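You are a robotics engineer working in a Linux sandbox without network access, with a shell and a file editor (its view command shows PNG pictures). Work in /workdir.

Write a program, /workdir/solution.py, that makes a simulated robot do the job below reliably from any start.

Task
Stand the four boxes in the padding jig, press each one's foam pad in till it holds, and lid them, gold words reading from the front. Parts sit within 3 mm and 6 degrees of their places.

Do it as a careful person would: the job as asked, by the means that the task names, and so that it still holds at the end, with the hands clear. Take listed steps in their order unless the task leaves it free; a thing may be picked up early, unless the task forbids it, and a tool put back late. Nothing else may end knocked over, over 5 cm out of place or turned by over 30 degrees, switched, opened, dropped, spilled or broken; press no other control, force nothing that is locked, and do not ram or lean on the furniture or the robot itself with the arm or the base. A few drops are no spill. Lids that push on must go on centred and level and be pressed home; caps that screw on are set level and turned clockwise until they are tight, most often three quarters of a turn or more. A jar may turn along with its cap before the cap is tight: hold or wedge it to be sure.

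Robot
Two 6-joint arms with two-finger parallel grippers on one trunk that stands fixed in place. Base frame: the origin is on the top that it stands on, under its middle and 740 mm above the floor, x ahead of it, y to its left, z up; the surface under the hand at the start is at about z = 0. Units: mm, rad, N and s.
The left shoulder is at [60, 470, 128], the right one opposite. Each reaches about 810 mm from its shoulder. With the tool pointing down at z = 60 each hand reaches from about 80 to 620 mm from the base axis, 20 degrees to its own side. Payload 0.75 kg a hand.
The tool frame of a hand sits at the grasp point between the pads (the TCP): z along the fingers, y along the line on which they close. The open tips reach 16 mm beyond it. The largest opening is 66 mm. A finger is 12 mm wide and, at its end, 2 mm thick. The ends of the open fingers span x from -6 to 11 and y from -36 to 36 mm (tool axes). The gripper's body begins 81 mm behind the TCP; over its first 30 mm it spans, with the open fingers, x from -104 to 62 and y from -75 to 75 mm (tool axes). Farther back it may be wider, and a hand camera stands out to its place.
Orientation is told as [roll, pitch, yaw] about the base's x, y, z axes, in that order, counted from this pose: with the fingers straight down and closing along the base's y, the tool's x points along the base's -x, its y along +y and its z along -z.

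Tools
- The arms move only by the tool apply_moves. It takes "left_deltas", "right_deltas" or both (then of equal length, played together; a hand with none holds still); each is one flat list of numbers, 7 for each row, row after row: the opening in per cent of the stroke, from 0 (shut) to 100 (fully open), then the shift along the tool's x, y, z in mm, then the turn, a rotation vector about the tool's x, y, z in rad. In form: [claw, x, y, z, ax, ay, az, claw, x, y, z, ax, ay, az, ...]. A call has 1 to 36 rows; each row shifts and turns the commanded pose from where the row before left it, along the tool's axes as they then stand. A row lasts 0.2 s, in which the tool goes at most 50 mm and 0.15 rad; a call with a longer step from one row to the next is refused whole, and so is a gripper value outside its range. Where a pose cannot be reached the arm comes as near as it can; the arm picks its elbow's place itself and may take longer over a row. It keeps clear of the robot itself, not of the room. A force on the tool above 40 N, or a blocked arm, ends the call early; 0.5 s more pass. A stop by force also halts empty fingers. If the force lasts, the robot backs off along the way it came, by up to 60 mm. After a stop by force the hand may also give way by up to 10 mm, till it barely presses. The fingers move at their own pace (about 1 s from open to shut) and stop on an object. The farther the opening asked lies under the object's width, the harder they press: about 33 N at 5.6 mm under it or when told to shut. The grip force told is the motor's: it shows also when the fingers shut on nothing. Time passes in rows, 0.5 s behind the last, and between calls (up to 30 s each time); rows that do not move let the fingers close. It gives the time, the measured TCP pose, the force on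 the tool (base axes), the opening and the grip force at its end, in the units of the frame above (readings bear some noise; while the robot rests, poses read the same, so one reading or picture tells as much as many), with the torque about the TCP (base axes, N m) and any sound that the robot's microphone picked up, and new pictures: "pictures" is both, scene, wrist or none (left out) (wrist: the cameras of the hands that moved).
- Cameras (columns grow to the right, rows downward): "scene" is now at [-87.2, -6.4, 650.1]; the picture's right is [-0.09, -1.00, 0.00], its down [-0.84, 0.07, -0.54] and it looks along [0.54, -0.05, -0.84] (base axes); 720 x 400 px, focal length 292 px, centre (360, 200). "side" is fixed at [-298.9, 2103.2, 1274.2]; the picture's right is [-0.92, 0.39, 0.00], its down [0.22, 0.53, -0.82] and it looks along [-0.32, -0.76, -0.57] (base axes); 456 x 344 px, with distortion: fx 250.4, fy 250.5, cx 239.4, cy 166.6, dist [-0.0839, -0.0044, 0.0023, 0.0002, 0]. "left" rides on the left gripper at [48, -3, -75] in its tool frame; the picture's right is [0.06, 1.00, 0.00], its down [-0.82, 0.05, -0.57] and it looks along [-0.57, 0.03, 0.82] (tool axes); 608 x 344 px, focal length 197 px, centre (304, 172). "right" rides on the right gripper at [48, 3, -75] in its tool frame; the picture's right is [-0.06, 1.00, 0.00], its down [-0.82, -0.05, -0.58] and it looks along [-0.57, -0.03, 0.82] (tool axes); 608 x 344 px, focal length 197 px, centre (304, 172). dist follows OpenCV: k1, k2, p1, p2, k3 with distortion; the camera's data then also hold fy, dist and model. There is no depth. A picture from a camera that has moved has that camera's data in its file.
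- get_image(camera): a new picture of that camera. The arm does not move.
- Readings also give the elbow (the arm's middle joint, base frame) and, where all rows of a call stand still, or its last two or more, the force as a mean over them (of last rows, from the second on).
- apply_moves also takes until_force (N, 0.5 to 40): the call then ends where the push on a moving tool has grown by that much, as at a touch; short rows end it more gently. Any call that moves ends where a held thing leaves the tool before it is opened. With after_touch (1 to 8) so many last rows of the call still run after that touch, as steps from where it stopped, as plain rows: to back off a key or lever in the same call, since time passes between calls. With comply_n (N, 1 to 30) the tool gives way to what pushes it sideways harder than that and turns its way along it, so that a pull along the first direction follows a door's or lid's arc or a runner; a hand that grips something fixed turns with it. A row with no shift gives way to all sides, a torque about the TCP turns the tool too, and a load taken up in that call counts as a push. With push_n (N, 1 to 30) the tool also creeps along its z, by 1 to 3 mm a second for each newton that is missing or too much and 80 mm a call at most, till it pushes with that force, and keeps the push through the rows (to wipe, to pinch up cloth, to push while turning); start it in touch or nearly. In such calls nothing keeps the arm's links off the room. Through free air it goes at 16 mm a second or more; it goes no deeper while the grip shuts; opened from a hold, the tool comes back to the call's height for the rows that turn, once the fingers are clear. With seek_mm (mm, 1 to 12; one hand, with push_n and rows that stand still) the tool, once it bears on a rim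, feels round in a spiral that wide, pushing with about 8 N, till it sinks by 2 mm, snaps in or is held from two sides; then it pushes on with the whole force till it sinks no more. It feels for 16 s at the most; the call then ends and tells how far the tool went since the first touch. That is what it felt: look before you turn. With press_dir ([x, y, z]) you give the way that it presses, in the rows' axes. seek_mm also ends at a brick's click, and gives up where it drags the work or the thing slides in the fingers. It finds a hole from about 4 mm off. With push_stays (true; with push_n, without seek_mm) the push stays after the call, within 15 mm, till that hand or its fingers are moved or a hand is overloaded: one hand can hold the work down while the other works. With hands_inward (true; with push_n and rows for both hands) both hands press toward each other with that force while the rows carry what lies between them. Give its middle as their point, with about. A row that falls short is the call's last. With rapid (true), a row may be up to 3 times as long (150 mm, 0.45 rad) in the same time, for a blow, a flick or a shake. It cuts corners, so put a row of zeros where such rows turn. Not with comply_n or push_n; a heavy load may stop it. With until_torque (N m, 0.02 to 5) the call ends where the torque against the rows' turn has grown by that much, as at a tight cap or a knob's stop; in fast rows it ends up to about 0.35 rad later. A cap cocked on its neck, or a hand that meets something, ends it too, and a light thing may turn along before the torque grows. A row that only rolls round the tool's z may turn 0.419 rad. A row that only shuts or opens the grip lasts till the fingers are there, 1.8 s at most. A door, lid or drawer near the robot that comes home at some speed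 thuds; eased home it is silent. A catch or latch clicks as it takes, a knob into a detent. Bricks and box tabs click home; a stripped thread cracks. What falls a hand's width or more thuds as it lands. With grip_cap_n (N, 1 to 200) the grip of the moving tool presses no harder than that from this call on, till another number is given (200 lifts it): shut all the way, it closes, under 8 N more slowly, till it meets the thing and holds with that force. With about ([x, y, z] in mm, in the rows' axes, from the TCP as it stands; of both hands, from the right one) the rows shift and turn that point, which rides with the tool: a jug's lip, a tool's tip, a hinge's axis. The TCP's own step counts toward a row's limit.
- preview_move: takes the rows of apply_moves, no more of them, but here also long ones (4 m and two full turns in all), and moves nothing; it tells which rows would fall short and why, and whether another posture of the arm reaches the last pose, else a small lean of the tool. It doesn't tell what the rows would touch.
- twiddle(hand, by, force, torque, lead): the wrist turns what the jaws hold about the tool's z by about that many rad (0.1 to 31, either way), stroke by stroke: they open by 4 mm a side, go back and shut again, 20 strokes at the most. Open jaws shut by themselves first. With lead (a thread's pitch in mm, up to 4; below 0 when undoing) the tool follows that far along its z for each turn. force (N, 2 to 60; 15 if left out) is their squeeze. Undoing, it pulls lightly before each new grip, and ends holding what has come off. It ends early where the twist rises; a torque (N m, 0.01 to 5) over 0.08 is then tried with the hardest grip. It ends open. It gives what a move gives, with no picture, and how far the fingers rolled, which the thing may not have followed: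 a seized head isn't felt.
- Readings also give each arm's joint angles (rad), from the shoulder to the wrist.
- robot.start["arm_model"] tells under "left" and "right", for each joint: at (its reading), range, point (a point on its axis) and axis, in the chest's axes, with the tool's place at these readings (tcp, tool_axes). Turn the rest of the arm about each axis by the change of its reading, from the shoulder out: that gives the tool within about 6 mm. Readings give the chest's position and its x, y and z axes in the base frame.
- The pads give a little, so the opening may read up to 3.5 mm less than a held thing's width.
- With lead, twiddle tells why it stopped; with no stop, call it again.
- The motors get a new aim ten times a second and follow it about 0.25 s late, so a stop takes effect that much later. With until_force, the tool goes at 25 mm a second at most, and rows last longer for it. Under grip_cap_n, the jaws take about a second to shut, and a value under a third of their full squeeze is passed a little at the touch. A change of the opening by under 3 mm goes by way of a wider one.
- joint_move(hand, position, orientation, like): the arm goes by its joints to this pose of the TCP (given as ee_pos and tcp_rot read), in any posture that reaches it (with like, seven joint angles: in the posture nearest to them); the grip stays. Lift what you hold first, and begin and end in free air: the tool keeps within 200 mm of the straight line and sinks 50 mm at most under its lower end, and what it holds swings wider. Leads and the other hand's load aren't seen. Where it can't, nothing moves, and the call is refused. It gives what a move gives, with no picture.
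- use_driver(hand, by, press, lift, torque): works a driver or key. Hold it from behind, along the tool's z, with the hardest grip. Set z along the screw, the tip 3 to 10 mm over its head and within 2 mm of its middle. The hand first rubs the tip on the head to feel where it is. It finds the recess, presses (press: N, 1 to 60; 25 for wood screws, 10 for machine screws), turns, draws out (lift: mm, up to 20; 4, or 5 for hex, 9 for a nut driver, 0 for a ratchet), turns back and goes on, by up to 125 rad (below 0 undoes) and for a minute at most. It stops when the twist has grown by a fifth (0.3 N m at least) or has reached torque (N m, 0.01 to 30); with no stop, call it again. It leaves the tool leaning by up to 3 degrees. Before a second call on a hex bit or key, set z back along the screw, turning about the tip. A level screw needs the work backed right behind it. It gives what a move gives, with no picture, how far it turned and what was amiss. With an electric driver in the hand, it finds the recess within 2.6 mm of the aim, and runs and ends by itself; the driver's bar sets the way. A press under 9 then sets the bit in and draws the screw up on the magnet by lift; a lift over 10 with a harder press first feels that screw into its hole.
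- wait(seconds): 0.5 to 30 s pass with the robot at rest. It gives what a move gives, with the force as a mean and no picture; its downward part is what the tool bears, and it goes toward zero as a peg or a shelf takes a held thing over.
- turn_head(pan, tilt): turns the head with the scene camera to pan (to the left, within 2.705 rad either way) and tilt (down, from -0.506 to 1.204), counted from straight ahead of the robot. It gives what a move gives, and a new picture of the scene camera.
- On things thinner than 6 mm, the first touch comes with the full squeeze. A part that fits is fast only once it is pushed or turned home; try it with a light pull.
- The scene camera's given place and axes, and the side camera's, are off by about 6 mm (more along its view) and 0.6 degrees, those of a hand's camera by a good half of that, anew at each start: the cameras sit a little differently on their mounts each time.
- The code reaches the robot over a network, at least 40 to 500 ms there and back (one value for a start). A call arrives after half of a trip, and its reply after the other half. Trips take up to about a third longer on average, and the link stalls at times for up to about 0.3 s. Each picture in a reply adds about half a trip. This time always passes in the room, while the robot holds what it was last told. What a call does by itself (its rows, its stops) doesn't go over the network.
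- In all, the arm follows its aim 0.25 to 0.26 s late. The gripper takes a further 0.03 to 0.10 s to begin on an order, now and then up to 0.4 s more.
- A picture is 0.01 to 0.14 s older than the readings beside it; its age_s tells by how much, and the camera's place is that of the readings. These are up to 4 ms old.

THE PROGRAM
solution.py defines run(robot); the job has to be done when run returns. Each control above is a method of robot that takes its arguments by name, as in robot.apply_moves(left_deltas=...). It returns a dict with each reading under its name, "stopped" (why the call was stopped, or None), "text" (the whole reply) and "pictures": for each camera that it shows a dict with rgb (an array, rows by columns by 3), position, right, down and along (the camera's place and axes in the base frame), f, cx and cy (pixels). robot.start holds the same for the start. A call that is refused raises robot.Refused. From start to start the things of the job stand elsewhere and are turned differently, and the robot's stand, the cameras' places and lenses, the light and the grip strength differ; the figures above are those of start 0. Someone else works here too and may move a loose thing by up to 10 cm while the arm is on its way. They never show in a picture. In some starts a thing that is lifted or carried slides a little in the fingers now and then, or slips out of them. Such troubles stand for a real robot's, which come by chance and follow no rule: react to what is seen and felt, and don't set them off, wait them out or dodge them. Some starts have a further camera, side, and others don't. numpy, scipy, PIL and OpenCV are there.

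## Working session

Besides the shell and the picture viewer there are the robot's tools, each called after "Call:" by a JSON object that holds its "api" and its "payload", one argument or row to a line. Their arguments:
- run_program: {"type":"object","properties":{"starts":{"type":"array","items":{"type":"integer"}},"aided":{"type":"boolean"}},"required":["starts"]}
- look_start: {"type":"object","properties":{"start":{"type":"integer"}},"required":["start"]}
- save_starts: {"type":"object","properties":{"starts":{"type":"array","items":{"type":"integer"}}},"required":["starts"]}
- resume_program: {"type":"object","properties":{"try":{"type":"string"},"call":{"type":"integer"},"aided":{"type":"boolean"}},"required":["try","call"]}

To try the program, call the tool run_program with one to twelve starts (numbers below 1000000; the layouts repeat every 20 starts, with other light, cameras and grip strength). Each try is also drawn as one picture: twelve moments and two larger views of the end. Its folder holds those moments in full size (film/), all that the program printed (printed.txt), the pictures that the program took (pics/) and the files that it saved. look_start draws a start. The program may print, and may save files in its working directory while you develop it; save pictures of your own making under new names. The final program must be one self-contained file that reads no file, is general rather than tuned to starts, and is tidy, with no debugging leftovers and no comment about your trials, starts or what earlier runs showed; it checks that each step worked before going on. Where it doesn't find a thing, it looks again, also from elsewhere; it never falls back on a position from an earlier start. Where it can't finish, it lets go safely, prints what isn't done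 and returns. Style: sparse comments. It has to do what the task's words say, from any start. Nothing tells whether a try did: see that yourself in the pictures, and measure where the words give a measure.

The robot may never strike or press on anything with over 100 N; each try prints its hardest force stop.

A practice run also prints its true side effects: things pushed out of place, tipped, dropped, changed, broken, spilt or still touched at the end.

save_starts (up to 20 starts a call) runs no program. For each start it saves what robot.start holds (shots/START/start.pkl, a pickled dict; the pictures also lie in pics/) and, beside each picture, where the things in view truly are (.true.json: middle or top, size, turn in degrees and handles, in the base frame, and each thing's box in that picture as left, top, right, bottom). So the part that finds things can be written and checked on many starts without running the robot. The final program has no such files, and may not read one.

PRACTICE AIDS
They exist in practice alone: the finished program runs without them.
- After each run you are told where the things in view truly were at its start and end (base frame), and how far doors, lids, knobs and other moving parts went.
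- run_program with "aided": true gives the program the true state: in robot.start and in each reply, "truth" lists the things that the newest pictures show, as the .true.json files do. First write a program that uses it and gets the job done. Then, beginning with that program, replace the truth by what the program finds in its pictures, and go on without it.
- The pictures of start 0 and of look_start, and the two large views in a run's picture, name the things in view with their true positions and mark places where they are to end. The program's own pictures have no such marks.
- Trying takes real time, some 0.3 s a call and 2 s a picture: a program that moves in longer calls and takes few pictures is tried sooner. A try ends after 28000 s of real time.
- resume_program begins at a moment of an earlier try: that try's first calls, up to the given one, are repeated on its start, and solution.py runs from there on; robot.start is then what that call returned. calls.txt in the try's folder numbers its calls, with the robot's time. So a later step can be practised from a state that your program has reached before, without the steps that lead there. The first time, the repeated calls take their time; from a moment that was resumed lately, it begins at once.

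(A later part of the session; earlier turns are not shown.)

Call:
{"api": "run_program", "payload": {
  "starts": [180,181,182,183,184,185,186,187,188,189]
}}

```text
start 180: the program ran to its end; ended at 930 s after 328 calls; force stops 0; side effects: none; picture: runs/034_start180/film.png
truly, at the start (base frame, mm): ring box middle [138.0, 111.0, 17.0], turned -109.0 degrees; ring box lid middle [176.0, -97.0, 10.0], turned 91.0 degrees; ring box middle [235.0, 388.0, 17.0], turned -81.0 degrees; ring box lid middle [148.0, -273.0, 10.0], turned 0.0 degrees; earring box middle [362.0, 189.0, 14.0], turned -86.0 degrees; earring box lid middle [393.0, -210.0, 8.0], turned -91.0 degrees; earring box middle [365.0, 413.0, 25.0], turned 113.0 degrees; earring box lid middle [368.0, -337.0, 8.0], turned 115.0 degrees; ring pad middle [185.0, 234.0, 9.0], turned -121.0 degrees; ring pad middle [130.0, -26.0, 9.0], turned -97.0 degrees; earring pad middle [387.0, 314.0, 8.0], turned 30.0 degrees; earring pad middle [361.0, -114.0, 8.0], turned -91.0 degrees; leaflet middle [567.0, 129.0, 133.0], turned -98.0 degrees; clamp frame middle [334.0, 538.0, 16.0], turned 0.0 degrees; frame rest middle [334.0, 538.0, 6.0], turned -90.0 degrees; thumb nut middle [389.0, 625.0, 7.0], turned 90.0 degrees
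truly, at the end (base frame, mm): ring box middle [268.0, -5.0, 26.0], turned -90.0 degrees; ring box lid middle [268.0, 84.0, 35.0], turned -90.0 degrees; ring box middle [268.0, 84.0, 26.0], turned 90.0 degrees; ring box lid middle [268.0, -5.0, 35.0], turned -90.0 degrees; earring box middle [361.0, -6.0, 23.0], turned -90.0 degrees; earring box lid middle [361.0, 84.0, 31.0], turned -90.0 degrees; earring box middle [361.0, 84.0, 23.0], turned 90.0 degrees; earring box lid middle [361.0, -6.0, 31.0], turned -90.0 degrees; ring pad middle [268.0, -5.0, 20.0], turned -91.0 degrees; earring pad middle [361.0, 84.0, 19.0], turned -90.0 degrees; earring pad middle [361.0, -6.0, 19.0], turned -90.0 degrees; clamp frame middle [334.0, 538.0, 16.0], turned 0.0 degrees; frame rest middle [334.0, 538.0, 6.0], turned -90.0 degrees; long divider middle [249.0, -633.0, 19.0], turned 0.0 degrees; spacer middle [249.0, 630.0, 11.0], turned -86.0 degrees; thumb nut middle [319.0, 625.0, 7.0], turned 90.0 degrees
The ring box is in its place.
The ring box is in its place.
The earring box is in its place.
The earring box is in its place.
The ring pad is in its place.
The ring pad is in its place.
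The earring pad is in its place.
The earring pad is in its place.
The ring lid is in its place.
The ring lid is in its place.
The earring lid is in its place.
The earring lid is in its place.
All four boxes are padded and lidded.

start 181: the program ran to its end; ended at 865 s after 338 calls; force stops 0; side effects: none; picture: runs/034_start181/film.png
truly, at the start (base frame, mm): ring box middle [168.0, 62.0, 17.0], turned -131.0 degrees; ring box lid middle [207.0, -287.0, 10.0], turned -89.0 degrees; ring box middle [256.0, 298.0, 17.0], turned -98.0 degrees; ring box lid middle [226.0, -435.0, 10.0], turned -25.0 degrees; earring box middle [446.0, 53.0, 14.0], turned -127.0 degrees; earring box lid middle [405.0, -320.0, 8.0], turned -87.0 degrees; earring box middle [386.0, 264.0, 25.0], turned 93.0 degrees; earring box lid middle [376.0, -412.0, 8.0], turned 84.0 degrees; ring pad middle [249.0, 154.0, 9.0], turned -108.0 degrees; ring pad middle [284.0, -204.0, 9.0], turned 50.0 degrees; earring pad middle [374.0, 155.0, 8.0], turned -87.0 degrees; earring pad middle [427.0, -205.0, 8.0], turned -130.0 degrees; leaflet middle [619.0, -172.0, 133.0], turned -88.0 degrees; clamp frame middle [334.0, 438.0, 16.0], turned 0.0 degrees
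truly, at the end (base frame, mm): ring box middle [269.0, -106.0, 26.0], turned -90.0 degrees; ring box lid middle [268.0, -15.0, 35.0], turned -90.0 degrees; ring box middle [268.0, -15.0, 26.0], turned 90.0 degrees; ring box lid middle [269.0, -106.0, 35.0], turned -90.0 degrees; earring box middle [360.0, -106.0, 23.0], turned -90.0 degrees; earring box lid middle [361.0, -15.0, 31.0], turned -90.0 degrees; earring box middle [361.0, -16.0, 23.0], turned -90.0 degrees; earring box lid middle [360.0, -106.0, 31.0], turned -90.0 degrees; ring pad middle [268.0, -15.0, 20.0], turned 90.0 degrees; ring pad middle [269.0, -106.0, 20.0], turned -90.0 degrees; earring pad middle [361.0, -16.0, 19.0], turned 90.0 degrees; earring pad middle [360.0, -106.0, 19.0], turned -90.0 degrees; spacer middle [249.0, 530.0, 11.0], turned -86.0 degrees; clamp frame middle [334.0, 438.0, 16.0], turned 0.0 degrees; frame rest middle [334.0, 438.0, 6.0], turned -90.0 degrees; thumb nut middle [319.0, 525.0, 7.0], turned 90.0 degrees
The ring box is in its place.
The ring box is in its place.
The earring box is in its place.
The earring box is in its place.
The ring pad is in its place.
The ring pad is in its place.
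The earring pad is in its place.
The earring pad is in its place.
The ring lid is in its place.
The ring lid is in its place.
The earring lid is in its place.
The earring lid is in its place.
All four boxes are padded and lidded.

start 182: the program ran to its end; ended at 928 s after 355 calls; force stops 0; side effects: none; picture: runs/034_start182/film.png
truly, at the start (base frame, mm): ring box middle [148.0, 65.0, 17.0], turned -89.0 degrees; ring box lid middle [186.0, -312.0, 10.0], turned -120.0 degrees; ring box middle [161.0, 262.0, 17.0], turned -69.0 degrees; ring box lid middle [219.0, -427.0, 10.0], turned 41.0 degrees; earring box middle [350.0, 104.0, 14.0], turned -86.0 degrees; earring box lid middle [369.0, -317.0, 8.0], turned -84.0 degrees; earring box middle [478.0, 246.0, 25.0], turned 129.0 degrees; earring box lid middle [490.0, -414.0, 8.0], turned 65.0 degrees; ring pad middle [259.0, 199.0, 9.0], turned -100.0 degrees; ring pad middle [152.0, -202.0, 9.0], turned -70.0 degrees; earring pad middle [375.0, 221.0, 8.0], turned 63.0 degrees; earring pad middle [367.0, -227.0, 8.0], turned -76.0 degrees; leaflet middle [561.0, -70.0, 133.0], turned -96.0 degrees
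truly, at the end (base frame, mm): ring box middle [268.0, -106.0, 26.0], turned -180.0 degrees; ring box lid middle [268.0, -16.0, 35.0], turned -90.0 degrees; ring box middle [268.0, -15.0, 26.0], turned 0.0 degrees; ring box lid middle [268.0, -106.0, 35.0], turned -90.0 degrees; earring box middle [360.0, -105.0, 23.0], turned -90.0 degrees; earring box lid middle [360.0, -15.0, 31.0], turned -90.0 degrees; earring box middle [361.0, -14.0, 23.0], turned -90.0 degrees; earring box lid middle [360.0, -104.0, 31.0], turned -90.0 degrees; ring pad middle [268.0, -15.0, 20.0], turned -90.0 degrees; ring pad middle [268.0, -106.0, 20.0], turned -90.0 degrees; earring pad middle [361.0, -14.0, 19.0], turned -90.0 degrees; earring pad middle [360.0, -105.0, 19.0], turned 90.0 degrees; spacer middle [249.0, 530.0, 11.0], turned -86.0 degrees; clamp frame middle [334.0, 438.0, 16.0], turned 0.0 degrees; frame rest middle [334.0, 438.0, 6.0], turned -90.0 degrees; thumb nut middle [319.0, 525.0, 7.0], turned 90.0 degrees
The ring box is in its place.
The ring box is in its place.
The earring box is in its place.
The earring box is in its place.
The ring pad is in its place.
The ring pad is in its place.
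The earring pad is in its place.
The earring pad is in its place.
The ring lid is in its place.
The ring lid is in its place.
The earring lid is in its place.
The earring lid is in its place.
All four boxes are padded and lidded.

start 183: the program ran to its end; ended at 867 s after 340 calls; force stops 0; side effects: none; picture: runs/034_start183/film.png
truly, at the start (base frame, mm): ring box middle [211.0, 75.0, 17.0], turned -105.0 degrees; ring box lid middle [134.0, -265.0, 10.0], turned 92.0 degrees; ring box middle [145.0, 257.0, 17.0], turned -128.0 degrees; ring box lid middle [330.0, -331.0, 10.0], turned 24.0 degrees; earring box middle [376.0, 91.0, 14.0], turned -100.0 degrees; earring box lid middle [456.0, -295.0, 8.0], turned -99.0 degrees; earring box middle [354.0, 297.0, 25.0], turned 103.0 degrees; earring box lid middle [363.0, -433.0, 8.0], turned 73.0 degrees; ring pad middle [277.0, 156.0, 9.0], turned -84.0 degrees; ring pad middle [144.0, -108.0, 9.0], turned -69.0 degrees; earring pad middle [368.0, 196.0, 8.0], turned -158.0 degrees; earring pad middle [377.0, -196.0, 8.0], turned -99.0 degrees; leaflet middle [544.0, -19.0, 133.0], turned -88.0 degrees; clamp frame middle [334.0, 438.0, 16.0], turned 0.0 degrees; frame rest middle [334.0, 438.0, 6.0], turned -90.0 degrees; thumb nut middle [319.0, 525.0, 7.0], turned 90.0 degrees
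truly, at the end (base frame, mm): ring box middle [268.0, -105.0, 26.0], turned -90.0 degrees; ring box lid middle [268.0, -15.0, 35.0], turned -90.0 degrees; ring box middle [268.0, -15.0, 26.0], turned 90.0 degrees; ring box lid middle [268.0, -105.0, 35.0], turned -90.0 degrees; earring box middle [360.0, -105.0, 23.0], turned -90.0 degrees; earring box lid middle [360.0, -16.0, 31.0], turned -90.0 degrees; earring box middle [360.0, -15.0, 23.0], turned 90.0 degrees; earring box lid middle [360.0, -106.0, 31.0], turned -90.0 degrees; ring pad middle [268.0, -15.0, 20.0], turned 90.0 degrees; ring pad middle [268.0, -105.0, 20.0], turned -90.0 degrees; earring pad middle [360.0, -15.0, 19.0], turned 90.0 degrees; earring pad middle [360.0, -105.0, 19.0], turned -90.0 degrees; spacer middle [249.0, 530.0, 11.0], turned -86.0 degrees; clamp frame middle [334.0, 438.0, 16.0], turned 0.0 degrees; frame rest middle [334.0, 438.0, 6.0], turned -90.0 degrees; thumb nut middle [319.0, 525.0, 7.0], turned 90.0 degrees
The ring box is in its place.
The ring box is in its place.
The earring box is in its place.
Trouble: the earring box is not where it was.
The earring box is in its place.
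The ring pad is in its place.
The ring pad is in its place.
The earring pad is in its place.
The earring pad is in its place.
The ring lid is in its place.
The ring lid is in its place.
The earring lid is in its place.
The earring lid is in its place.
All four boxes are padded and lidded.

start 184: the program ran to its end; ended at 787 s after 313 calls; force stops 0; side effects: none; picture: runs/034_start184/film.png
truly, at the start (base frame, mm): 
truly, at the end (base frame, mm): ring box middle [268.0, -106.0, 26.0], turned 0.0 degrees; ring box lid middle [268.0, -14.0, 35.0], turned -91.0 degrees; ring box middle [268.0, -15.0, 26.0], turned 0.0 degrees; ring box lid middle [269.0, -106.0, 35.0], turned -90.0 degrees; earring box middle [360.0, -106.0, 23.0], turned -90.0 degrees; earring box lid middle [361.0, -16.0, 31.0], turned -89.0 degrees; earring box middle [361.0, -15.0, 23.0], turned -89.0 degrees; earring box lid middle [360.0, -106.0, 31.0], turned -90.0 degrees; ring pad middle [268.0, -15.0, 20.0], turned -90.0 degrees; ring pad middle [268.0, -106.0, 20.0], turned -90.0 degrees; earring pad middle [361.0, -15.0, 19.0], turned 90.0 degrees; earring pad middle [360.0, -106.0, 19.0], turned 90.0 degrees; spacer middle [249.0, 530.0, 11.0], turned -86.0 degrees; clamp frame middle [334.0, 438.0, 16.0], turned 0.0 degrees; frame rest middle [334.0, 438.0, 6.0], turned -90.0 degrees; thumb nut middle [319.0, 525.0, 7.0], turned 90.0 degrees
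Trouble: the ring box is not where it was.
The ring box is in its place.
The ring box is in its place.
The earring box is in its place.
The earring box is in its place.
The ring pad is in its place.
The ring pad is in its place.
The earring pad is in its place.
The earring pad is in its place.
The ring lid is in its place.
The ring lid is in its place.
The earring lid is in its place.
The earring lid is in its place.
All four boxes are padded and lidded.

start 185: the program ran to its end; ended at 920 s after 356 calls; force stops 0; side effects: none; picture: runs/034_start185/film.png
truly, at the start (base frame, mm): ring box middle [231.0, 198.0, 17.0], turned -66.0 degrees; ring box lid middle [153.0, -74.0, 10.0], turned 167.0 degrees; ring box middle [161.0, 316.0, 17.0], turned -118.0 degrees; ring box lid middle [221.0, -332.0, 10.0], turned 71.0 degrees; earring box middle [388.0, 177.0, 14.0], turned 115.0 degrees; earring box lid middle [464.0, -194.0, 8.0], turned -87.0 degrees; earring box middle [422.0, 395.0, 25.0], turned 104.0 degrees; earring box lid middle [418.0, -301.0, 8.0], turned 88.0 degrees; ring pad middle [241.0, 291.0, 9.0], turned -81.0 degrees; ring pad middle [275.0, -137.0, 9.0], turned -70.0 degrees; earring pad middle [360.0, 264.0, 8.0], turned -86.0 degrees; earring pad middle [373.0, -111.0, 8.0], turned -77.0 degrees; leaflet middle [588.0, 86.0, 133.0], turned -100.0 degrees; clamp frame middle [334.0, 538.0, 16.0], turned 0.0 degrees; frame rest middle [334.0, 538.0, 6.0], turned -90.0 degrees
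truly, at the end (base frame, mm): ring box middle [268.0, -6.0, 26.0], turned 0.0 degrees; ring box lid middle [268.0, 86.0, 35.0], turned -90.0 degrees; ring box middle [268.0, 85.0, 26.0], turned 90.0 degrees; ring box lid middle [268.0, -6.0, 35.0], turned -90.0 degrees; earring box middle [361.0, -5.0, 23.0], turned -90.0 degrees; earring box lid middle [360.0, 86.0, 31.0], turned -90.0 degrees; earring box middle [360.0, 86.0, 23.0], turned 90.0 degrees; earring box lid middle [361.0, -5.0, 31.0], turned -90.0 degrees; clamp frame middle [334.0, 538.0, 16.0], turned 0.0 degrees; frame rest middle [334.0, 538.0, 6.0], turned -90.0 degrees; long divider middle [249.0, -633.0, 19.0], turned 0.0 degrees; spacer middle [249.0, 630.0, 11.0], turned -86.0 degrees; thumb nut middle [319.0, 625.0, 7.0], turned 90.0 degrees; short divider middle [249.0, -665.0, 19.0], turned 0.0 degrees; divider holder middle [249.0, -665.0, 8.0], turned -90.0 degrees; thumb nut middle [389.0, 625.0, 7.0], turned 90.0 degrees
The ring box is in its place.
The ring box is in its place.
The earring box is in its place.
The earring box is in its place.
The ring pad is in its place.
Trouble: the ring pad slipped out of the fingers.
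The ring pad is in its place.
The earring pad is in its place.
The earring pad is in its place.
The ring lid is in its place.
The ring lid is in its place.
The earring lid is in its place.
The earring lid is in its place.
All four boxes are padded and lidded.

start 186: the program ran to its end; ended at 854 s after 337 calls; force stops 0; side effects: none; picture: runs/034_start186/film.png
truly, at the start (base frame, mm): 
truly, at the end (base frame, mm): ring box middle [268.0, -105.0, 26.0], turned -180.0 degrees; ring box lid middle [268.0, -15.0, 35.0], turned -90.0 degrees; ring box middle [268.0, -15.0, 26.0], turned 0.0 degrees; ring box lid middle [268.0, -104.0, 35.0], turned -90.0 degrees; earring box middle [361.0, -105.0, 23.0], turned -90.0 degrees; earring box lid middle [360.0, -15.0, 31.0], turned -90.0 degrees; earring box middle [360.0, -16.0, 23.0], turned 90.0 degrees; earring box lid middle [360.0, -104.0, 31.0], turned -90.0 degrees; ring pad middle [268.0, -15.0, 20.0], turned 90.0 degrees; ring pad middle [268.0, -105.0, 20.0], turned 90.0 degrees; earring pad middle [360.0, -16.0, 19.0], turned -90.0 degrees; earring pad middle [361.0, -105.0, 19.0], turned -90.0 degrees; spacer middle [249.0, 530.0, 11.0], turned -86.0 degrees; clamp frame middle [334.0, 438.0, 16.0], turned 0.0 degrees; thumb nut middle [319.0, 525.0, 7.0], turned 90.0 degrees; frame rest middle [334.0, 438.0, 6.0], turned -90.0 degrees
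Trouble: the ring box is not where it was.
The ring box is in its place.
The ring box is in its place.
The earring box is in its place.
The earring box is in its place.
The ring pad is in its place.
The ring pad is in its place.
The earring pad is in its place.
The earring pad is in its place.
The ring lid is in its place.
The ring lid is in its place.
The earring lid is in its place.
The earring lid is in its place.
All four boxes are padded and lidded.

start 187: the program ran to its end; ended at 895 s after 337 calls; force stops 0; side effects: none; picture: runs/034_start187/film.png
truly, at the start (base frame, mm): ring box middle [272.0, 104.0, 17.0], turned -89.0 degrees; ring box lid middle [162.0, -228.0, 10.0], turned -129.0 degrees; ring box middle [188.0, 282.0, 17.0], turned -77.0 degrees; ring box lid middle [321.0, -328.0, 10.0], turned 32.0 degrees; earring box middle [384.0, 61.0, 14.0], turned -92.0 degrees; earring box lid middle [438.0, -301.0, 8.0], turned -93.0 degrees; earring box middle [427.0, 306.0, 25.0], turned 88.0 degrees; earring box lid middle [428.0, -423.0, 8.0], turned 65.0 degrees; ring pad middle [154.0, 134.0, 9.0], turned -112.0 degrees; ring pad middle [262.0, -235.0, 9.0], turned -86.0 degrees; earring pad middle [347.0, 215.0, 8.0], turned -100.0 degrees; earring pad middle [363.0, -226.0, 8.0], turned -84.0 degrees; leaflet middle [563.0, 10.0, 133.0], turned -84.0 degrees; clamp frame middle [334.0, 438.0, 16.0], turned 0.0 degrees; frame rest middle [334.0, 438.0, 6.0], turned -90.0 degrees
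truly, at the end (base frame, mm): ring box middle [268.0, -105.0, 26.0], turned 180.0 degrees; ring box lid middle [268.0, -14.0, 35.0], turned -90.0 degrees; ring box middle [268.0, -15.0, 26.0], turned 0.0 degrees; ring box lid middle [268.0, -105.0, 35.0], turned -90.0 degrees; earring box middle [361.0, -105.0, 23.0], turned -90.0 degrees; earring box lid middle [362.0, -16.0, 31.0], turned -90.0 degrees; earring box middle [361.0, -15.0, 23.0], turned -90.0 degrees; earring box lid middle [361.0, -105.0, 31.0], turned -90.0 degrees; ring pad middle [268.0, -15.0, 20.0], turned 90.0 degrees; earring pad middle [361.0, -15.0, 19.0], turned 90.0 degrees; earring pad middle [361.0, -105.0, 19.0], turned -90.0 degrees; spacer middle [249.0, 530.0, 11.0], turned -86.0 degrees; clamp frame middle [334.0, 438.0, 16.0], turned 0.0 degrees; thumb nut middle [319.0, 525.0, 7.0], turned 90.0 degrees; frame rest middle [334.0, 438.0, 6.0], turned -90.0 degrees; thumb nut middle [389.0, 525.0, 7.0], turned 90.0 degrees
The ring box is in its place.
The ring box is in its place.
The earring box is in its place.
The earring box is in its place.
The ring pad is in its place.
The ring pad is in its place.
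The earring pad is in its place.
Trouble: the earring pad slipped out of the fingers.
The earring pad is in its place.
The ring lid is in its place.
The ring lid is in its place.
The earring lid is in its place.
The earring lid is in its place.
All four boxes are padded and lidded.

start 188: the program ran to its end; ended at 996 s after 350 calls; force stops 0; side effects: none; picture: runs/034_start188/film.png
truly, at the start (base frame, mm): 
truly, at the end (base frame, mm): ring box middle [269.0, -5.0, 26.0], turned 90.0 degrees; ring box lid middle [269.0, 85.0, 35.0], turned -90.0 degrees; ring box middle [269.0, 85.0, 26.0], turned 90.0 degrees; ring box lid middle [269.0, -5.0, 35.0], turned -90.0 degrees; earring box middle [361.0, -5.0, 23.0], turned -90.0 degrees; earring box lid middle [360.0, 85.0, 31.0], turned -90.0 degrees; earring box middle [360.0, 85.0, 23.0], turned 90.0 degrees; earring box lid middle [362.0, -4.0, 31.0], turned -90.0 degrees; ring pad middle [269.0, -5.0, 20.0], turned -90.0 degrees; earring pad middle [360.0, 85.0, 19.0], turned 90.0 degrees; earring pad middle [361.0, -5.0, 19.0], turned -90.0 degrees; clamp frame middle [334.0, 538.0, 16.0], turned 0.0 degrees; frame rest middle [334.0, 538.0, 6.0], turned -90.0 degrees; long divider middle [249.0, -633.0, 19.0], turned 0.0 degrees; spacer middle [249.0, 630.0, 11.0], turned -86.0 degrees; thumb nut middle [319.0, 625.0, 7.0], turned 90.0 degrees
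The ring box is in its place.
The ring box is in its place.
The earring box is in its place.
The earring box is in its place.
The ring pad is in its place.
The ring pad is in its place.
The earring pad is in its place.
The earring pad is in its place.
The ring lid is in its place.
The ring lid is in its place.
The earring lid is in its place.
Trouble: the earring box has left its pocket.
The earring lid is in its place.
All four boxes are padded and lidded.

start 189: the program ran to its end; ended at 873 s after 326 calls; force stops 0; side effects: none; picture: runs/034_start189/film.png
truly, at the start (base frame, mm): ring box middle [292.0, 200.0, 17.0], turned -117.0 degrees; ring box lid middle [142.0, -137.0, 10.0], turned -90.0 degrees; ring box middle [261.0, 383.0, 17.0], turned -140.0 degrees; ring box lid middle [195.0, -306.0, 10.0], turned 21.0 degrees; earring box middle [405.0, 208.0, 14.0], turned -95.0 degrees; earring box lid middle [444.0, -202.0, 8.0], turned -97.0 degrees; earring box middle [385.0, 405.0, 25.0], turned 101.0 degrees; earring box lid middle [358.0, -292.0, 8.0], turned 84.0 degrees; ring pad middle [140.0, 217.0, 9.0], turned -57.0 degrees; ring pad middle [311.0, -182.0, 9.0], turned -50.0 degrees; earring pad middle [344.0, 290.0, 8.0], turned -79.0 degrees; earring pad middle [344.0, -91.0, 8.0], turned -88.0 degrees; leaflet middle [578.0, 120.0, 133.0], turned -86.0 degrees
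truly, at the end (base frame, mm): ring box middle [268.0, -5.0, 26.0], turned -90.0 degrees; ring box lid middle [268.0, 86.0, 35.0], turned -90.0 degrees; ring box middle [269.0, 85.0, 26.0], turned 90.0 degrees; ring box lid middle [269.0, -4.0, 35.0], turned -90.0 degrees; earring box middle [361.0, -5.0, 23.0], turned 90.0 degrees; earring box lid middle [361.0, 85.0, 31.0], turned -90.0 degrees; earring box middle [360.0, 86.0, 23.0], turned -90.0 degrees; earring box lid middle [361.0, -4.0, 31.0], turned -90.0 degrees; ring pad middle [269.0, 85.0, 20.0], turned 90.0 degrees; ring pad middle [268.0, -5.0, 20.0], turned -90.0 degrees; earring pad middle [360.0, 86.0, 19.0], turned 91.0 degrees; earring pad middle [361.0, -5.0, 19.0], turned 90.0 degrees; clamp frame middle [334.0, 538.0, 16.0], turned 0.0 degrees; frame rest middle [334.0, 538.0, 6.0], turned -90.0 degrees; long divider middle [249.0, -633.0, 19.0], turned 0.0 degrees; spacer middle [249.0, 630.0, 11.0], turned -86.0 degrees
The ring box is in its place.
The ring box is in its place.
The earring box is in its place.
The earring box is in its place.
The ring pad is in its place.
The ring pad is in its place.
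The earring pad is in its place.
The earring pad is in its place.
The ring lid is in its place.
The ring lid is in its place.
The earring lid is in its place.
The earring lid is in its place.
All four boxes are padded and lidded.
```

```bash
cd /workdir && cmp solution.py final_v2.py && echo same && ls runs | tail -15 && wc -l solution.py && ls runs/034_start185 runs/034_start185/film && cat runs/034_start185/printed.txt && cat runs/034_start188/printed.txt
```

```text
same
033_start74
033_start75
033_start76
033_start77
033_start78
034_start180
034_start181
034_start182
034_start183
034_start184
034_start185
034_start186
034_start187
034_start188
034_start189
1915 solution.py
runs/034_start185:
calls.txt
film
film.png
pics
printed.txt
solution.py

runs/034_start185/film:
00_0s.png
01_43s.png
02_67s.png
03_104s.png
04_160s.png
05_202s.png
06_282s.png
07_357s.png
08_513s.png
09_714s.png
10_793s.png
11_920s.png
The ring box is in its place.
The ring box is in its place.
The earring box is in its place.
The earring box is in its place.
The ring pad is in its place.
Trouble: the ring pad slipped out of the fingers.
The ring pad is in its place.
The earring pad is in its place.
The earring pad is in its place.
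The ring lid is in its place.
The ring lid is in its place.
The earring lid is in its place.
The earring lid is in its place.
All four boxes are padded and lidded.
The ring box is in its place.
The ring box is in its place.
The earring box is in its place.
The earring box is in its place.
The ring pad is in its place.
The ring pad is in its place.
The earring pad is in its place.
The earring pad is in its place.
The ring lid is in its place.
The ring lid is in its place.
The earring lid is in its place.
Trouble: the earring box has left its pocket.
The earring lid is in its place.
All four boxes are padded and lidded.
```

View /workdir/runs/034_start185/film.png

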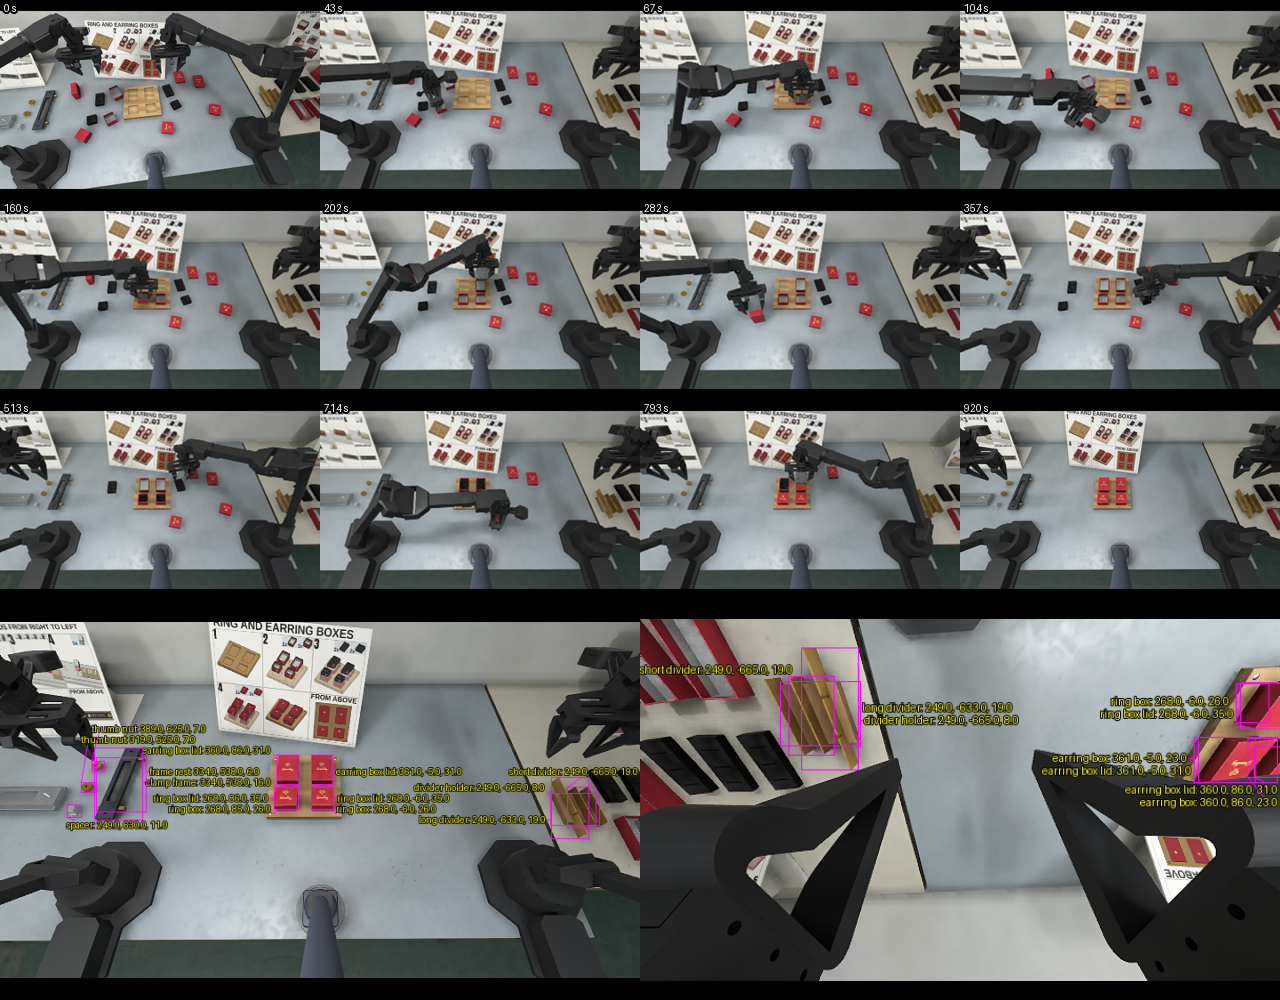

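```bash
cd /workdir && ls runs/034_start188/pics | wc -l && ls runs/034_start188/pics | grep png | tail -50 && tail -75 runs/034_start188/calls.txt | cut -c1-200; grep -n "left its pocket" solution.py; cat mont.py
```

```text
268
250_right.png
252_right.png
254_right.png
257_right.png
258_right.png
264_right.png
267_right.png
268_right.png
276_right.png
278_right.png
280_right.png
282_right.png
285_right.png
286_right.png
290_right.png
291_right.png
296_left.png
302_left.png
305_right.png
307_right.png
309_right.png
312_right.png
313_right.png
319_right.png
326_right.png
327_right.png
335_right.png
337_right.png
338_right.png
341_right.png
344_right.png
345_right.png
350_left.png
353_left.png
356_left.png
358_left.png
360_left.png
368_scene.png
369_left.png
371_right.png
373_left.png
374_left.png
376_left.png
379_left.png
381_left.png
385_left.png
386_left.png
394_left.png
396_left.png
399_right.png
276 770.0 s apply_moves
277 772.6 s apply_moves
278 773.6 s apply_moves
279 776.2 s apply_moves
280 777.7 s apply_moves
281 779.3 s apply_moves
282 782.0 s apply_moves
283 786.8 s apply_moves
284 789.5 s apply_moves
285 791.6 s apply_moves
286 793.3 s apply_moves
287 795.5 s apply_moves
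288 797.1 s joint_move
289 801.8 s apply_moves
290 810.0 s apply_moves
291 812.8 s apply_moves
292 813.8 s apply_moves
293 815.6 s apply_moves
294 817.2 s apply_moves
295 818.8 s apply_moves
296 824.5 s apply_moves
297 826.8 s apply_moves
298 828.0 s apply_moves
299 829.7 s apply_moves
300 835.8 s apply_moves
301 841.7 s apply_moves
302 845.0 s apply_moves
303 847.6 s apply_moves
304 848.6 s apply_moves
305 850.7 s apply_moves
306 852.3 s apply_moves
307 853.9 s apply_moves
308 859.1 s apply_moves
309 861.3 s apply_moves
310 865.6 s apply_moves
311 867.9 s apply_moves
312 869.2 s apply_moves
313 870.8 s apply_moves
314 871.8 s apply_moves
315 873.4 s apply_moves
316 874.5 s joint_move
317 879.1 s apply_moves
318 880.4 s turn_head
319 886.2 s apply_moves
320 891.9 s apply_moves
321 898.2 s apply_moves
322 906.5 s apply_moves
323 910.8 s apply_moves
324 918.9 s apply_moves
325 921.9 s apply_moves
326 923.0 s apply_moves
327 924.9 s apply_moves
328 926.6 s apply_moves
329 928.4 s apply_moves
330 933.4 s apply_moves
331 936.4 s apply_moves
332 939.1 s apply_moves
333 941.7 s apply_moves
334 942.7 s apply_moves
335 945.4 s apply_moves
336 947.0 s apply_moves
337 948.7 s apply_moves
338 951.3 s apply_moves
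339 956.3 s apply_moves
340 959.0 s apply_moves
341 961.2 s apply_moves
342 962.8 s apply_moves
343 964.2 s apply_moves
344 965.7 s joint_move
345 973.6 s apply_moves
346 979.1 s apply_moves
347 985.3 s apply_moves
348 987.0 s apply_moves
349 988.6 s apply_moves
350 996.2 s apply_moves
1647:                raise Trouble(f'the {host} has left its pocket', host)
import sys,cv2,numpy as np
def mont(ims,cols=2,out='view/a.png',scale=1.0):
    ims=[cv2.resize(i,None,fx=scale,fy=scale,interpolation=cv2.INTER_CUBIC) if scale!=1 else i for i in ims]
    H=max(i.shape[0] for i in ims);W=max(i.shape[1] for i in ims)
    rows=(len(ims)+cols-1)//cols
    M=np.zeros((rows*H,cols*W,3),np.uint8)
    for k,i in enumerate(ims): M[k//cols*H:k//cols*H+i.shape[0],k%cols*W:k%cols*W+i.shape[1]]=i
    cv2.imwrite('/workdir/'+out,M)
if __name__=='__main__':
    cols=int(sys.argv[1]); sc=float(sys.argv[2])
    mont([cv2.imread(f) for f in sys.argv[3:]],cols,scale=sc)
```

View /workdir/runs/034_start188/film.png

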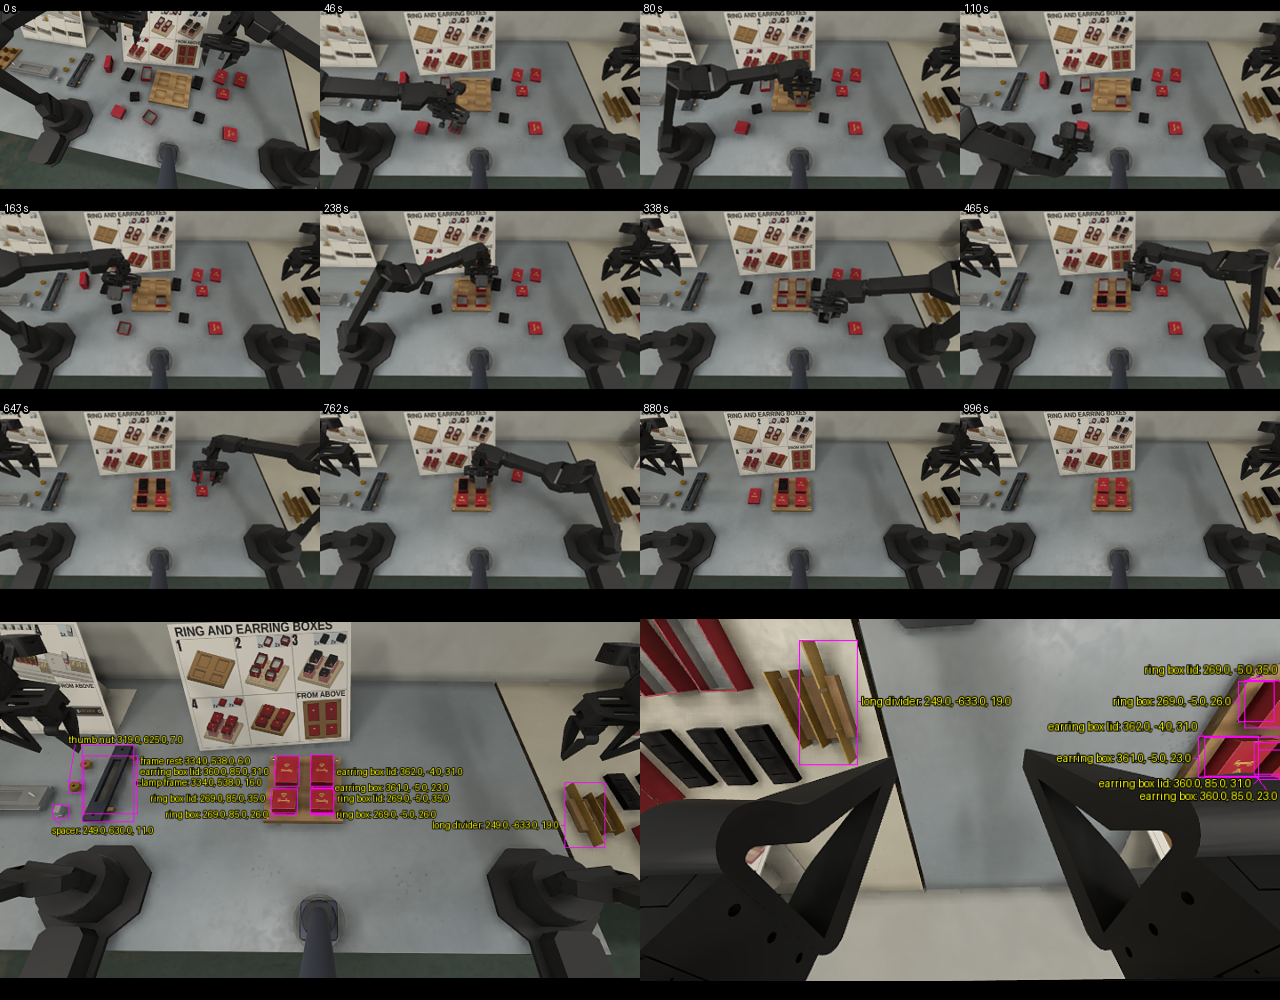

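```bash
cd /workdir && sed -n 1590,1720p solution.py
```

```text
    def fetch(self, part, goal):
        """Rights a part, hands it across if need be, and picks it up for its goal."""
        for _ in range(8):
            goals = variants(part, goal)
            if not part.checked and not part.astray:
                self.inspect(part, goals)
            if part.upright and not part.astray:
                moves = self.moves(part, goals)
                if moves:
                    move = moves[self.setbacks // 2 % len(moves)]
                    self.pick(move)
                    return move
            turns = not part.upright and not part.astray and self.turn_over(part)
            move, rest = turns or (self.relay(part, goals), None)
            self.pick(move)
            self.set_down(move, move.goal if rest is None else rest)
            part.checked &= rest is None
        raise Trouble(f'could not take up the {part}')

    def home(self, part, pocket):
        """Where a part is to end."""
        if part.kind == 'box':
            return self.seat(pocket)
        box = self.filled[pocket, 'box']
        rise = box.half[2] - part.half[2]
        return box.pose @ frame(p=Z * (WALL + (rise if part.kind == 'lid' else -rise)))

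    def host(self, pocket):
        return self.filled.get((pocket, 'box'), self.jig)

    def rim(self, pocket):
        return self.host(pocket).p[2] + self.host(pocket).half[2]

    def depth(self, part, pocket):
        """How far a part has entered its pocket or its box, or come down over it."""
        return self.rim(pocket) - np.sort(part.corners()[:, 2])[3]

    def settle(self, part, pocket):
        part.pose, part.slack, part.astray = self.home(part, pocket), 2.0, False
        self.loose.remove(part)
        self.filled[pocket, part.kind] = part

    def peek(self, hand, hover, pocket):
        """Holds the load beside its place, so that the camera sees past it."""
        host = self.host(pocket)
        back = -unit(hover[:3, 0] * (1, 1, 0)) * (host is not self.jig)
        for share in (1, 0.6, 0):
            pose = shifted(hover, 14 * Z + share * (54 - host.half[1]) * back)
            if self.comfort(hand, pose, hand.load, 20) >= 0:
                break
        host.slack = 1.0
        self.travel(hand, pose, pictures='wrist')
        self.sight(hand, hand.load)
        if host is not self.jig and host.shown > 30 and host.found < 0.6:
            host.pose, host.slack = self.seat(pocket), 2.0
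            self.sight(hand, hand.load)
            if host.found < 0.5:
                raise Trouble(f'the {host} has left its pocket', host)
        host.slack = 0.3

    def lower(self, hand, pocket):
        """Lowers the load gently into its place. Tells whether it has entered."""
        part = hand.load
        for margin in (2, 0):
            drop = part.p[2] - self.home(part, pocket)[2, 3] + (part.kind == 'box')
            if part.kind == 'pad':
                drop = min(drop, carry(hand.pose, finger_points(hand.width))[:, 2].min() - self.rim(pocket) - margin)
            drop = max(drop, 1.0)
            hand.shift(-Z * drop, int(drop / 2.5) + 1, until_force=7, pictures='wrist')
            part.slack = 2.0
            self.sight(hand, part)
            if part.kind != 'pad' or not 0.8 < self.depth(part, pocket) < ENTERED['pad']:
                break
        return self.depth(part, pocket) > ENTERED[part.kind]

    def insert(self, move, pocket):
        """Puts a box into its pocket, a pad into its box or a lid over it, and lets go."""
        hand, part = move.hand, move.part
        twist = inv(self.home(part, pocket)) @ move.goal
        for offset in RETRY_OFFSETS:
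            def hover():
                pose = self.home(part, pocket) @ twist
                return shifted(pose, (*offset, self.rim(pocket) + HOVER + part.half[2] - pose[2, 3])) @ inv(hand.grip)

            self.peek(hand, hover(), pocket)
            self.line_up(hand, hover, TOLERANCE[part.kind], part)
            if self.lower(hand, pocket):
                self.settle(hand.let_go(), pocket)
                hand.set_opening(abs(hand.grip[1, :3]) @ part.size + 11)
                hand.lift(26)
                return
            hand.lift(12)
        raise Trouble(f'the {part} would not go in')

    def press(self, hand, point, height, force, yaw):
        """Presses the shut fingertips from a height toward a point; tells how far above it they stop."""
        poses = [frame(downward(yaw + a * np.pi / 2, tilt * DEG), (*point[:2], height)) @ frame(p=(-4, 0, -TIP))
                 for tilt in (0, 14, -14) for a in (0, 2, 1, -1)]
        pose = next((pose for pose in poses if self.comfort(hand, pose, None, 25) >= 0), poses[0])
        if np.linalg.norm(hand.seen_from[:3, 3] - pose[:3, 3]) > 70:
            self.travel(hand, shifted(pose, 14 * Z), pictures='wrist')
            self.look(hand)
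        self.travel(hand, shifted(pose, 12 * Z))
        hand.set_opening(0, 10)
        hand.approach(pose)
        drop = hand.pose[2, 3] - pose[2, 3] + height - point[2] + force / 1.4
        hand.shift(-Z * drop, int(drop / 3.5), until_force=force)
        proud = carry(hand.pose, (4, 0, TIP))[2] - point[2]
        hand.lift(height - point[2] + 12)
        return proud

    def press_home(self, hand, part, pocket):
        """Presses a pad till it snaps in, or a lid till it is down."""
        height = self.rim(pocket) + (9 if part.kind == 'pad' else 16)
        proud = np.inf
        for force, along in ((11, 0), (16, 1), (16, -1), (22, 0)):
            point = carry(part.pose, (0, along * (part.half[1] - 14), part.half[2]))
            proud = min(proud, self.press(hand, point, height, force, heading(hand.pose[:3, 1])))
            if proud < 3.5 and (part.kind == 'lid' or 'snap' in hand.heard):
                return
        # The hand gives way a little after each press, so it may read high on a part that is home.
        if proud > (9 if 'snap' in hand.heard else 6):
            raise Trouble(f'the {part} does not go home', part)

    def tuck(self, part):
        """Presses on the high edge of a part that is wedged where the fingers can't get round it."""
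        a, b = sorted(part.corners(), key=lambda corner: -corner[2])[:2]
        point = 0.42 * (a + b) + 0.16 * part.p
        hand = self.nearest_hand(point)
        self.press(hand, point - 16 * Z, a[2] + 8, 14 + 3 * min(self.setbacks, 4), heading(b - a))
```

```bash
cd /workdir && P=runs/034_start188/pics; python3 mont.py 2 1 $P/319_right.png $P/326_right.png $P/327_right.png $P/335_right.png $P/337_right.png $P/338_right.png $P/341_right.png $P/344_right.png; ls $P | grep png | sed -n 95,134p | tr '\n' ' '
```

```text
280_right.png 282_right.png 285_right.png 286_right.png 290_right.png 291_right.png 296_left.png 302_left.png 305_right.png 307_right.png 309_right.png 312_right.png 313_right.png 319_right.png 326_right.png 327_right.png 335_right.png 337_right.png 338_right.png 341_right.png 344_right.png 345_right.png 350_left.png 353_left.png 356_left.png 358_left.png 360_left.png 368_scene.png 369_left.png 371_right.png 373_left.png 374_left.png 376_left.png 379_left.png 381_left.png 385_left.png 386_left.png 394_left.png 396_left.png 399_right.png 
```

View /workdir/view/a.png

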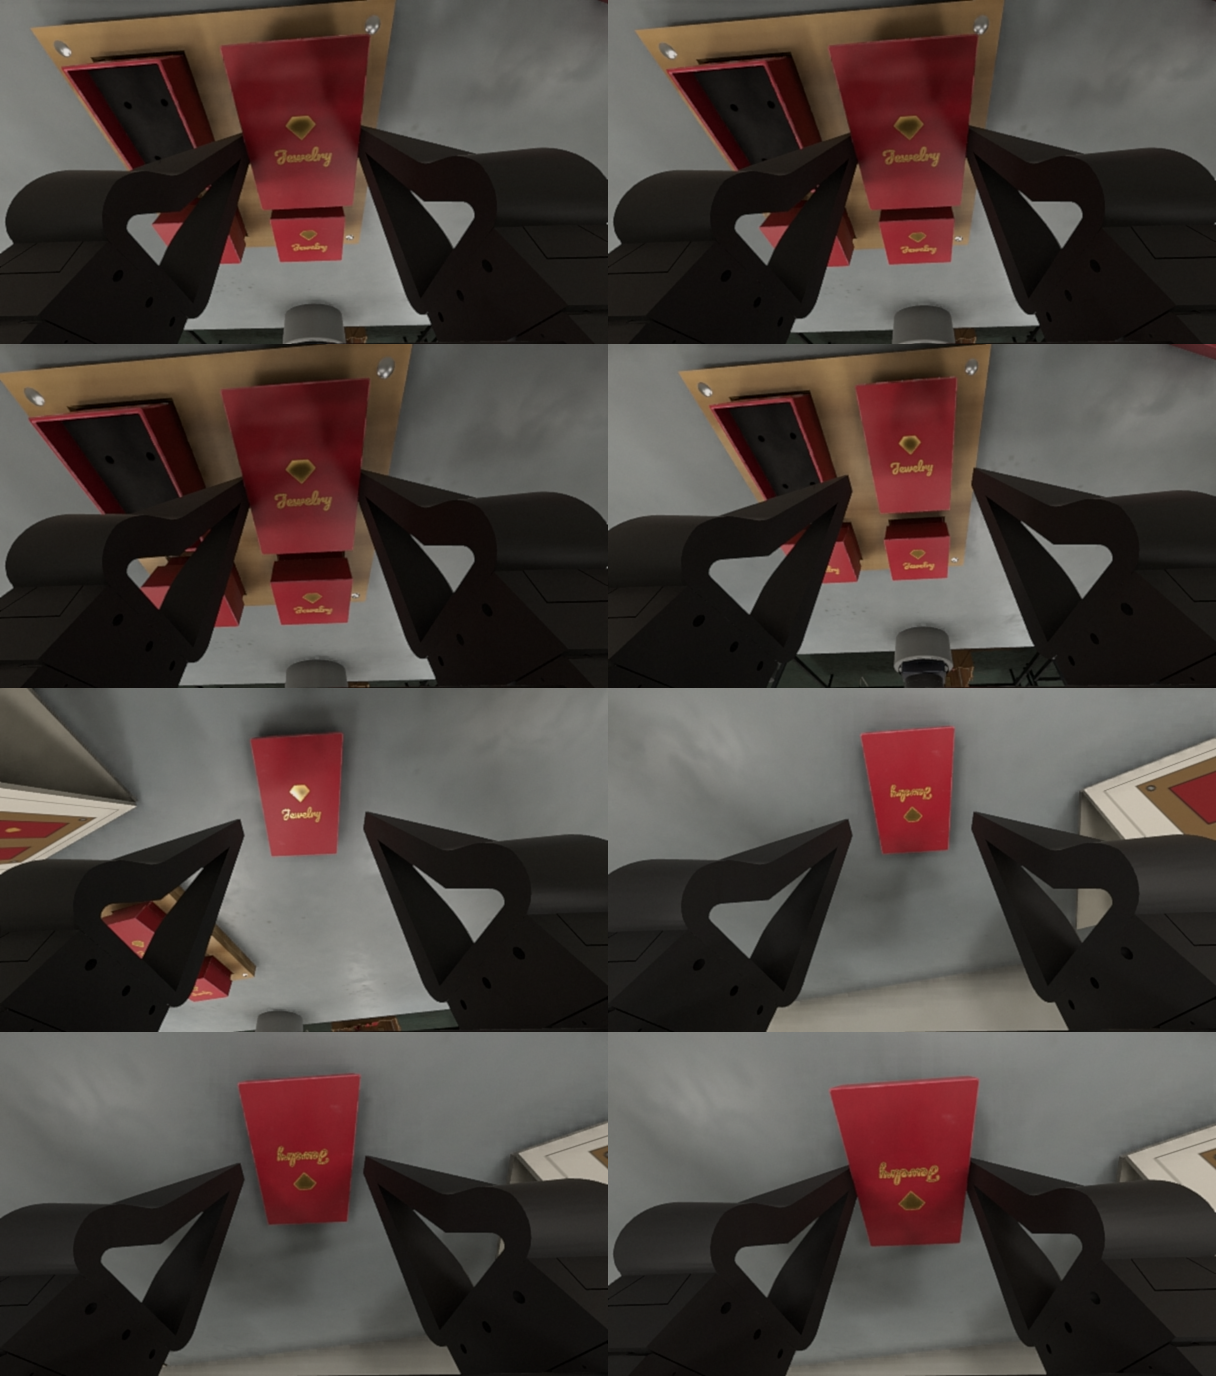

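```bash
cd /workdir && P=runs/034_start188/pics; python3 mont.py 2 1 $P/345_right.png $P/350_left.png $P/353_left.png $P/356_left.png $P/358_left.png $P/360_left.png $P/369_left.png $P/385_left.png; cp view/a.png view/b.png; ls runs/034_start185/pics | grep png | tr '\n' ' '
```

```text
000_left.png 000_right.png 000_scene.png 000_side.png 001_left.png 007_right.png 013_scene.png 014_right.png 018_left.png 019_left.png 022_left.png 026_left.png 027_left.png 032_left.png 033_left.png 037_left.png 038_left.png 040_left.png 043_left.png 046_left.png 048_left.png 055_left.png 057_left.png 060_left.png 064_left.png 067_left.png 073_left.png 075_left.png 079_left.png 080_left.png 084_left.png 085_left.png 089_left.png 090_left.png 093_left.png 096_left.png 099_left.png 101_left.png 102_left.png 105_left.png 107_left.png 110_left.png 113_left.png 114_left.png 121_left.png 123_left.png 126_left.png 130_left.png 131_left.png 137_left.png 138_left.png 141_left.png 144_left.png 145_left.png 150_left.png 152_left.png 155_left.png 158_left.png 160_left.png 161_left.png 164_left.png 168_right.png 169_right.png 171_right.png 175_right.png 176_right.png 179_right.png 180_right.png 189_right.png 192_left.png 193_left.png 196_left.png 199_left.png 200_left.png 205_scene.png 206_left.png 207_left.png 209_left.png 212_left.png 213_left.png 218_left.png 220_left.png 222_left.png 223_left.png 232_left.png 235_right.png 236_right.png 239_right.png 242_right.png 243_right.png 245_right.png 246_right.png 255_right.png 259_left.png 260_left.png 263_left.png 266_left.png 267_left.png 269_left.png 274_left.png 276_left.png 277_left.png 286_left.png 292_right.png 294_right.png 297_right.png 298_right.png 300_right.png 301_right.png 310_right.png 314_left.png 315_left.png 317_left.png 320_left.png 322_left.png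 324_left.png 328_left.png 329_left.png 337_left.png 341_right.png 344_right.png 347_right.png 349_right.png 352_right.png 353_right.png 362_right.png 365_right.png 367_right.png 370_right.png 371_right.png 377_left.png 379_left.png 382_left.png 383_left.png 389_left.png 390_left.png 399_left.png 401_left.png 403_right.png 
```

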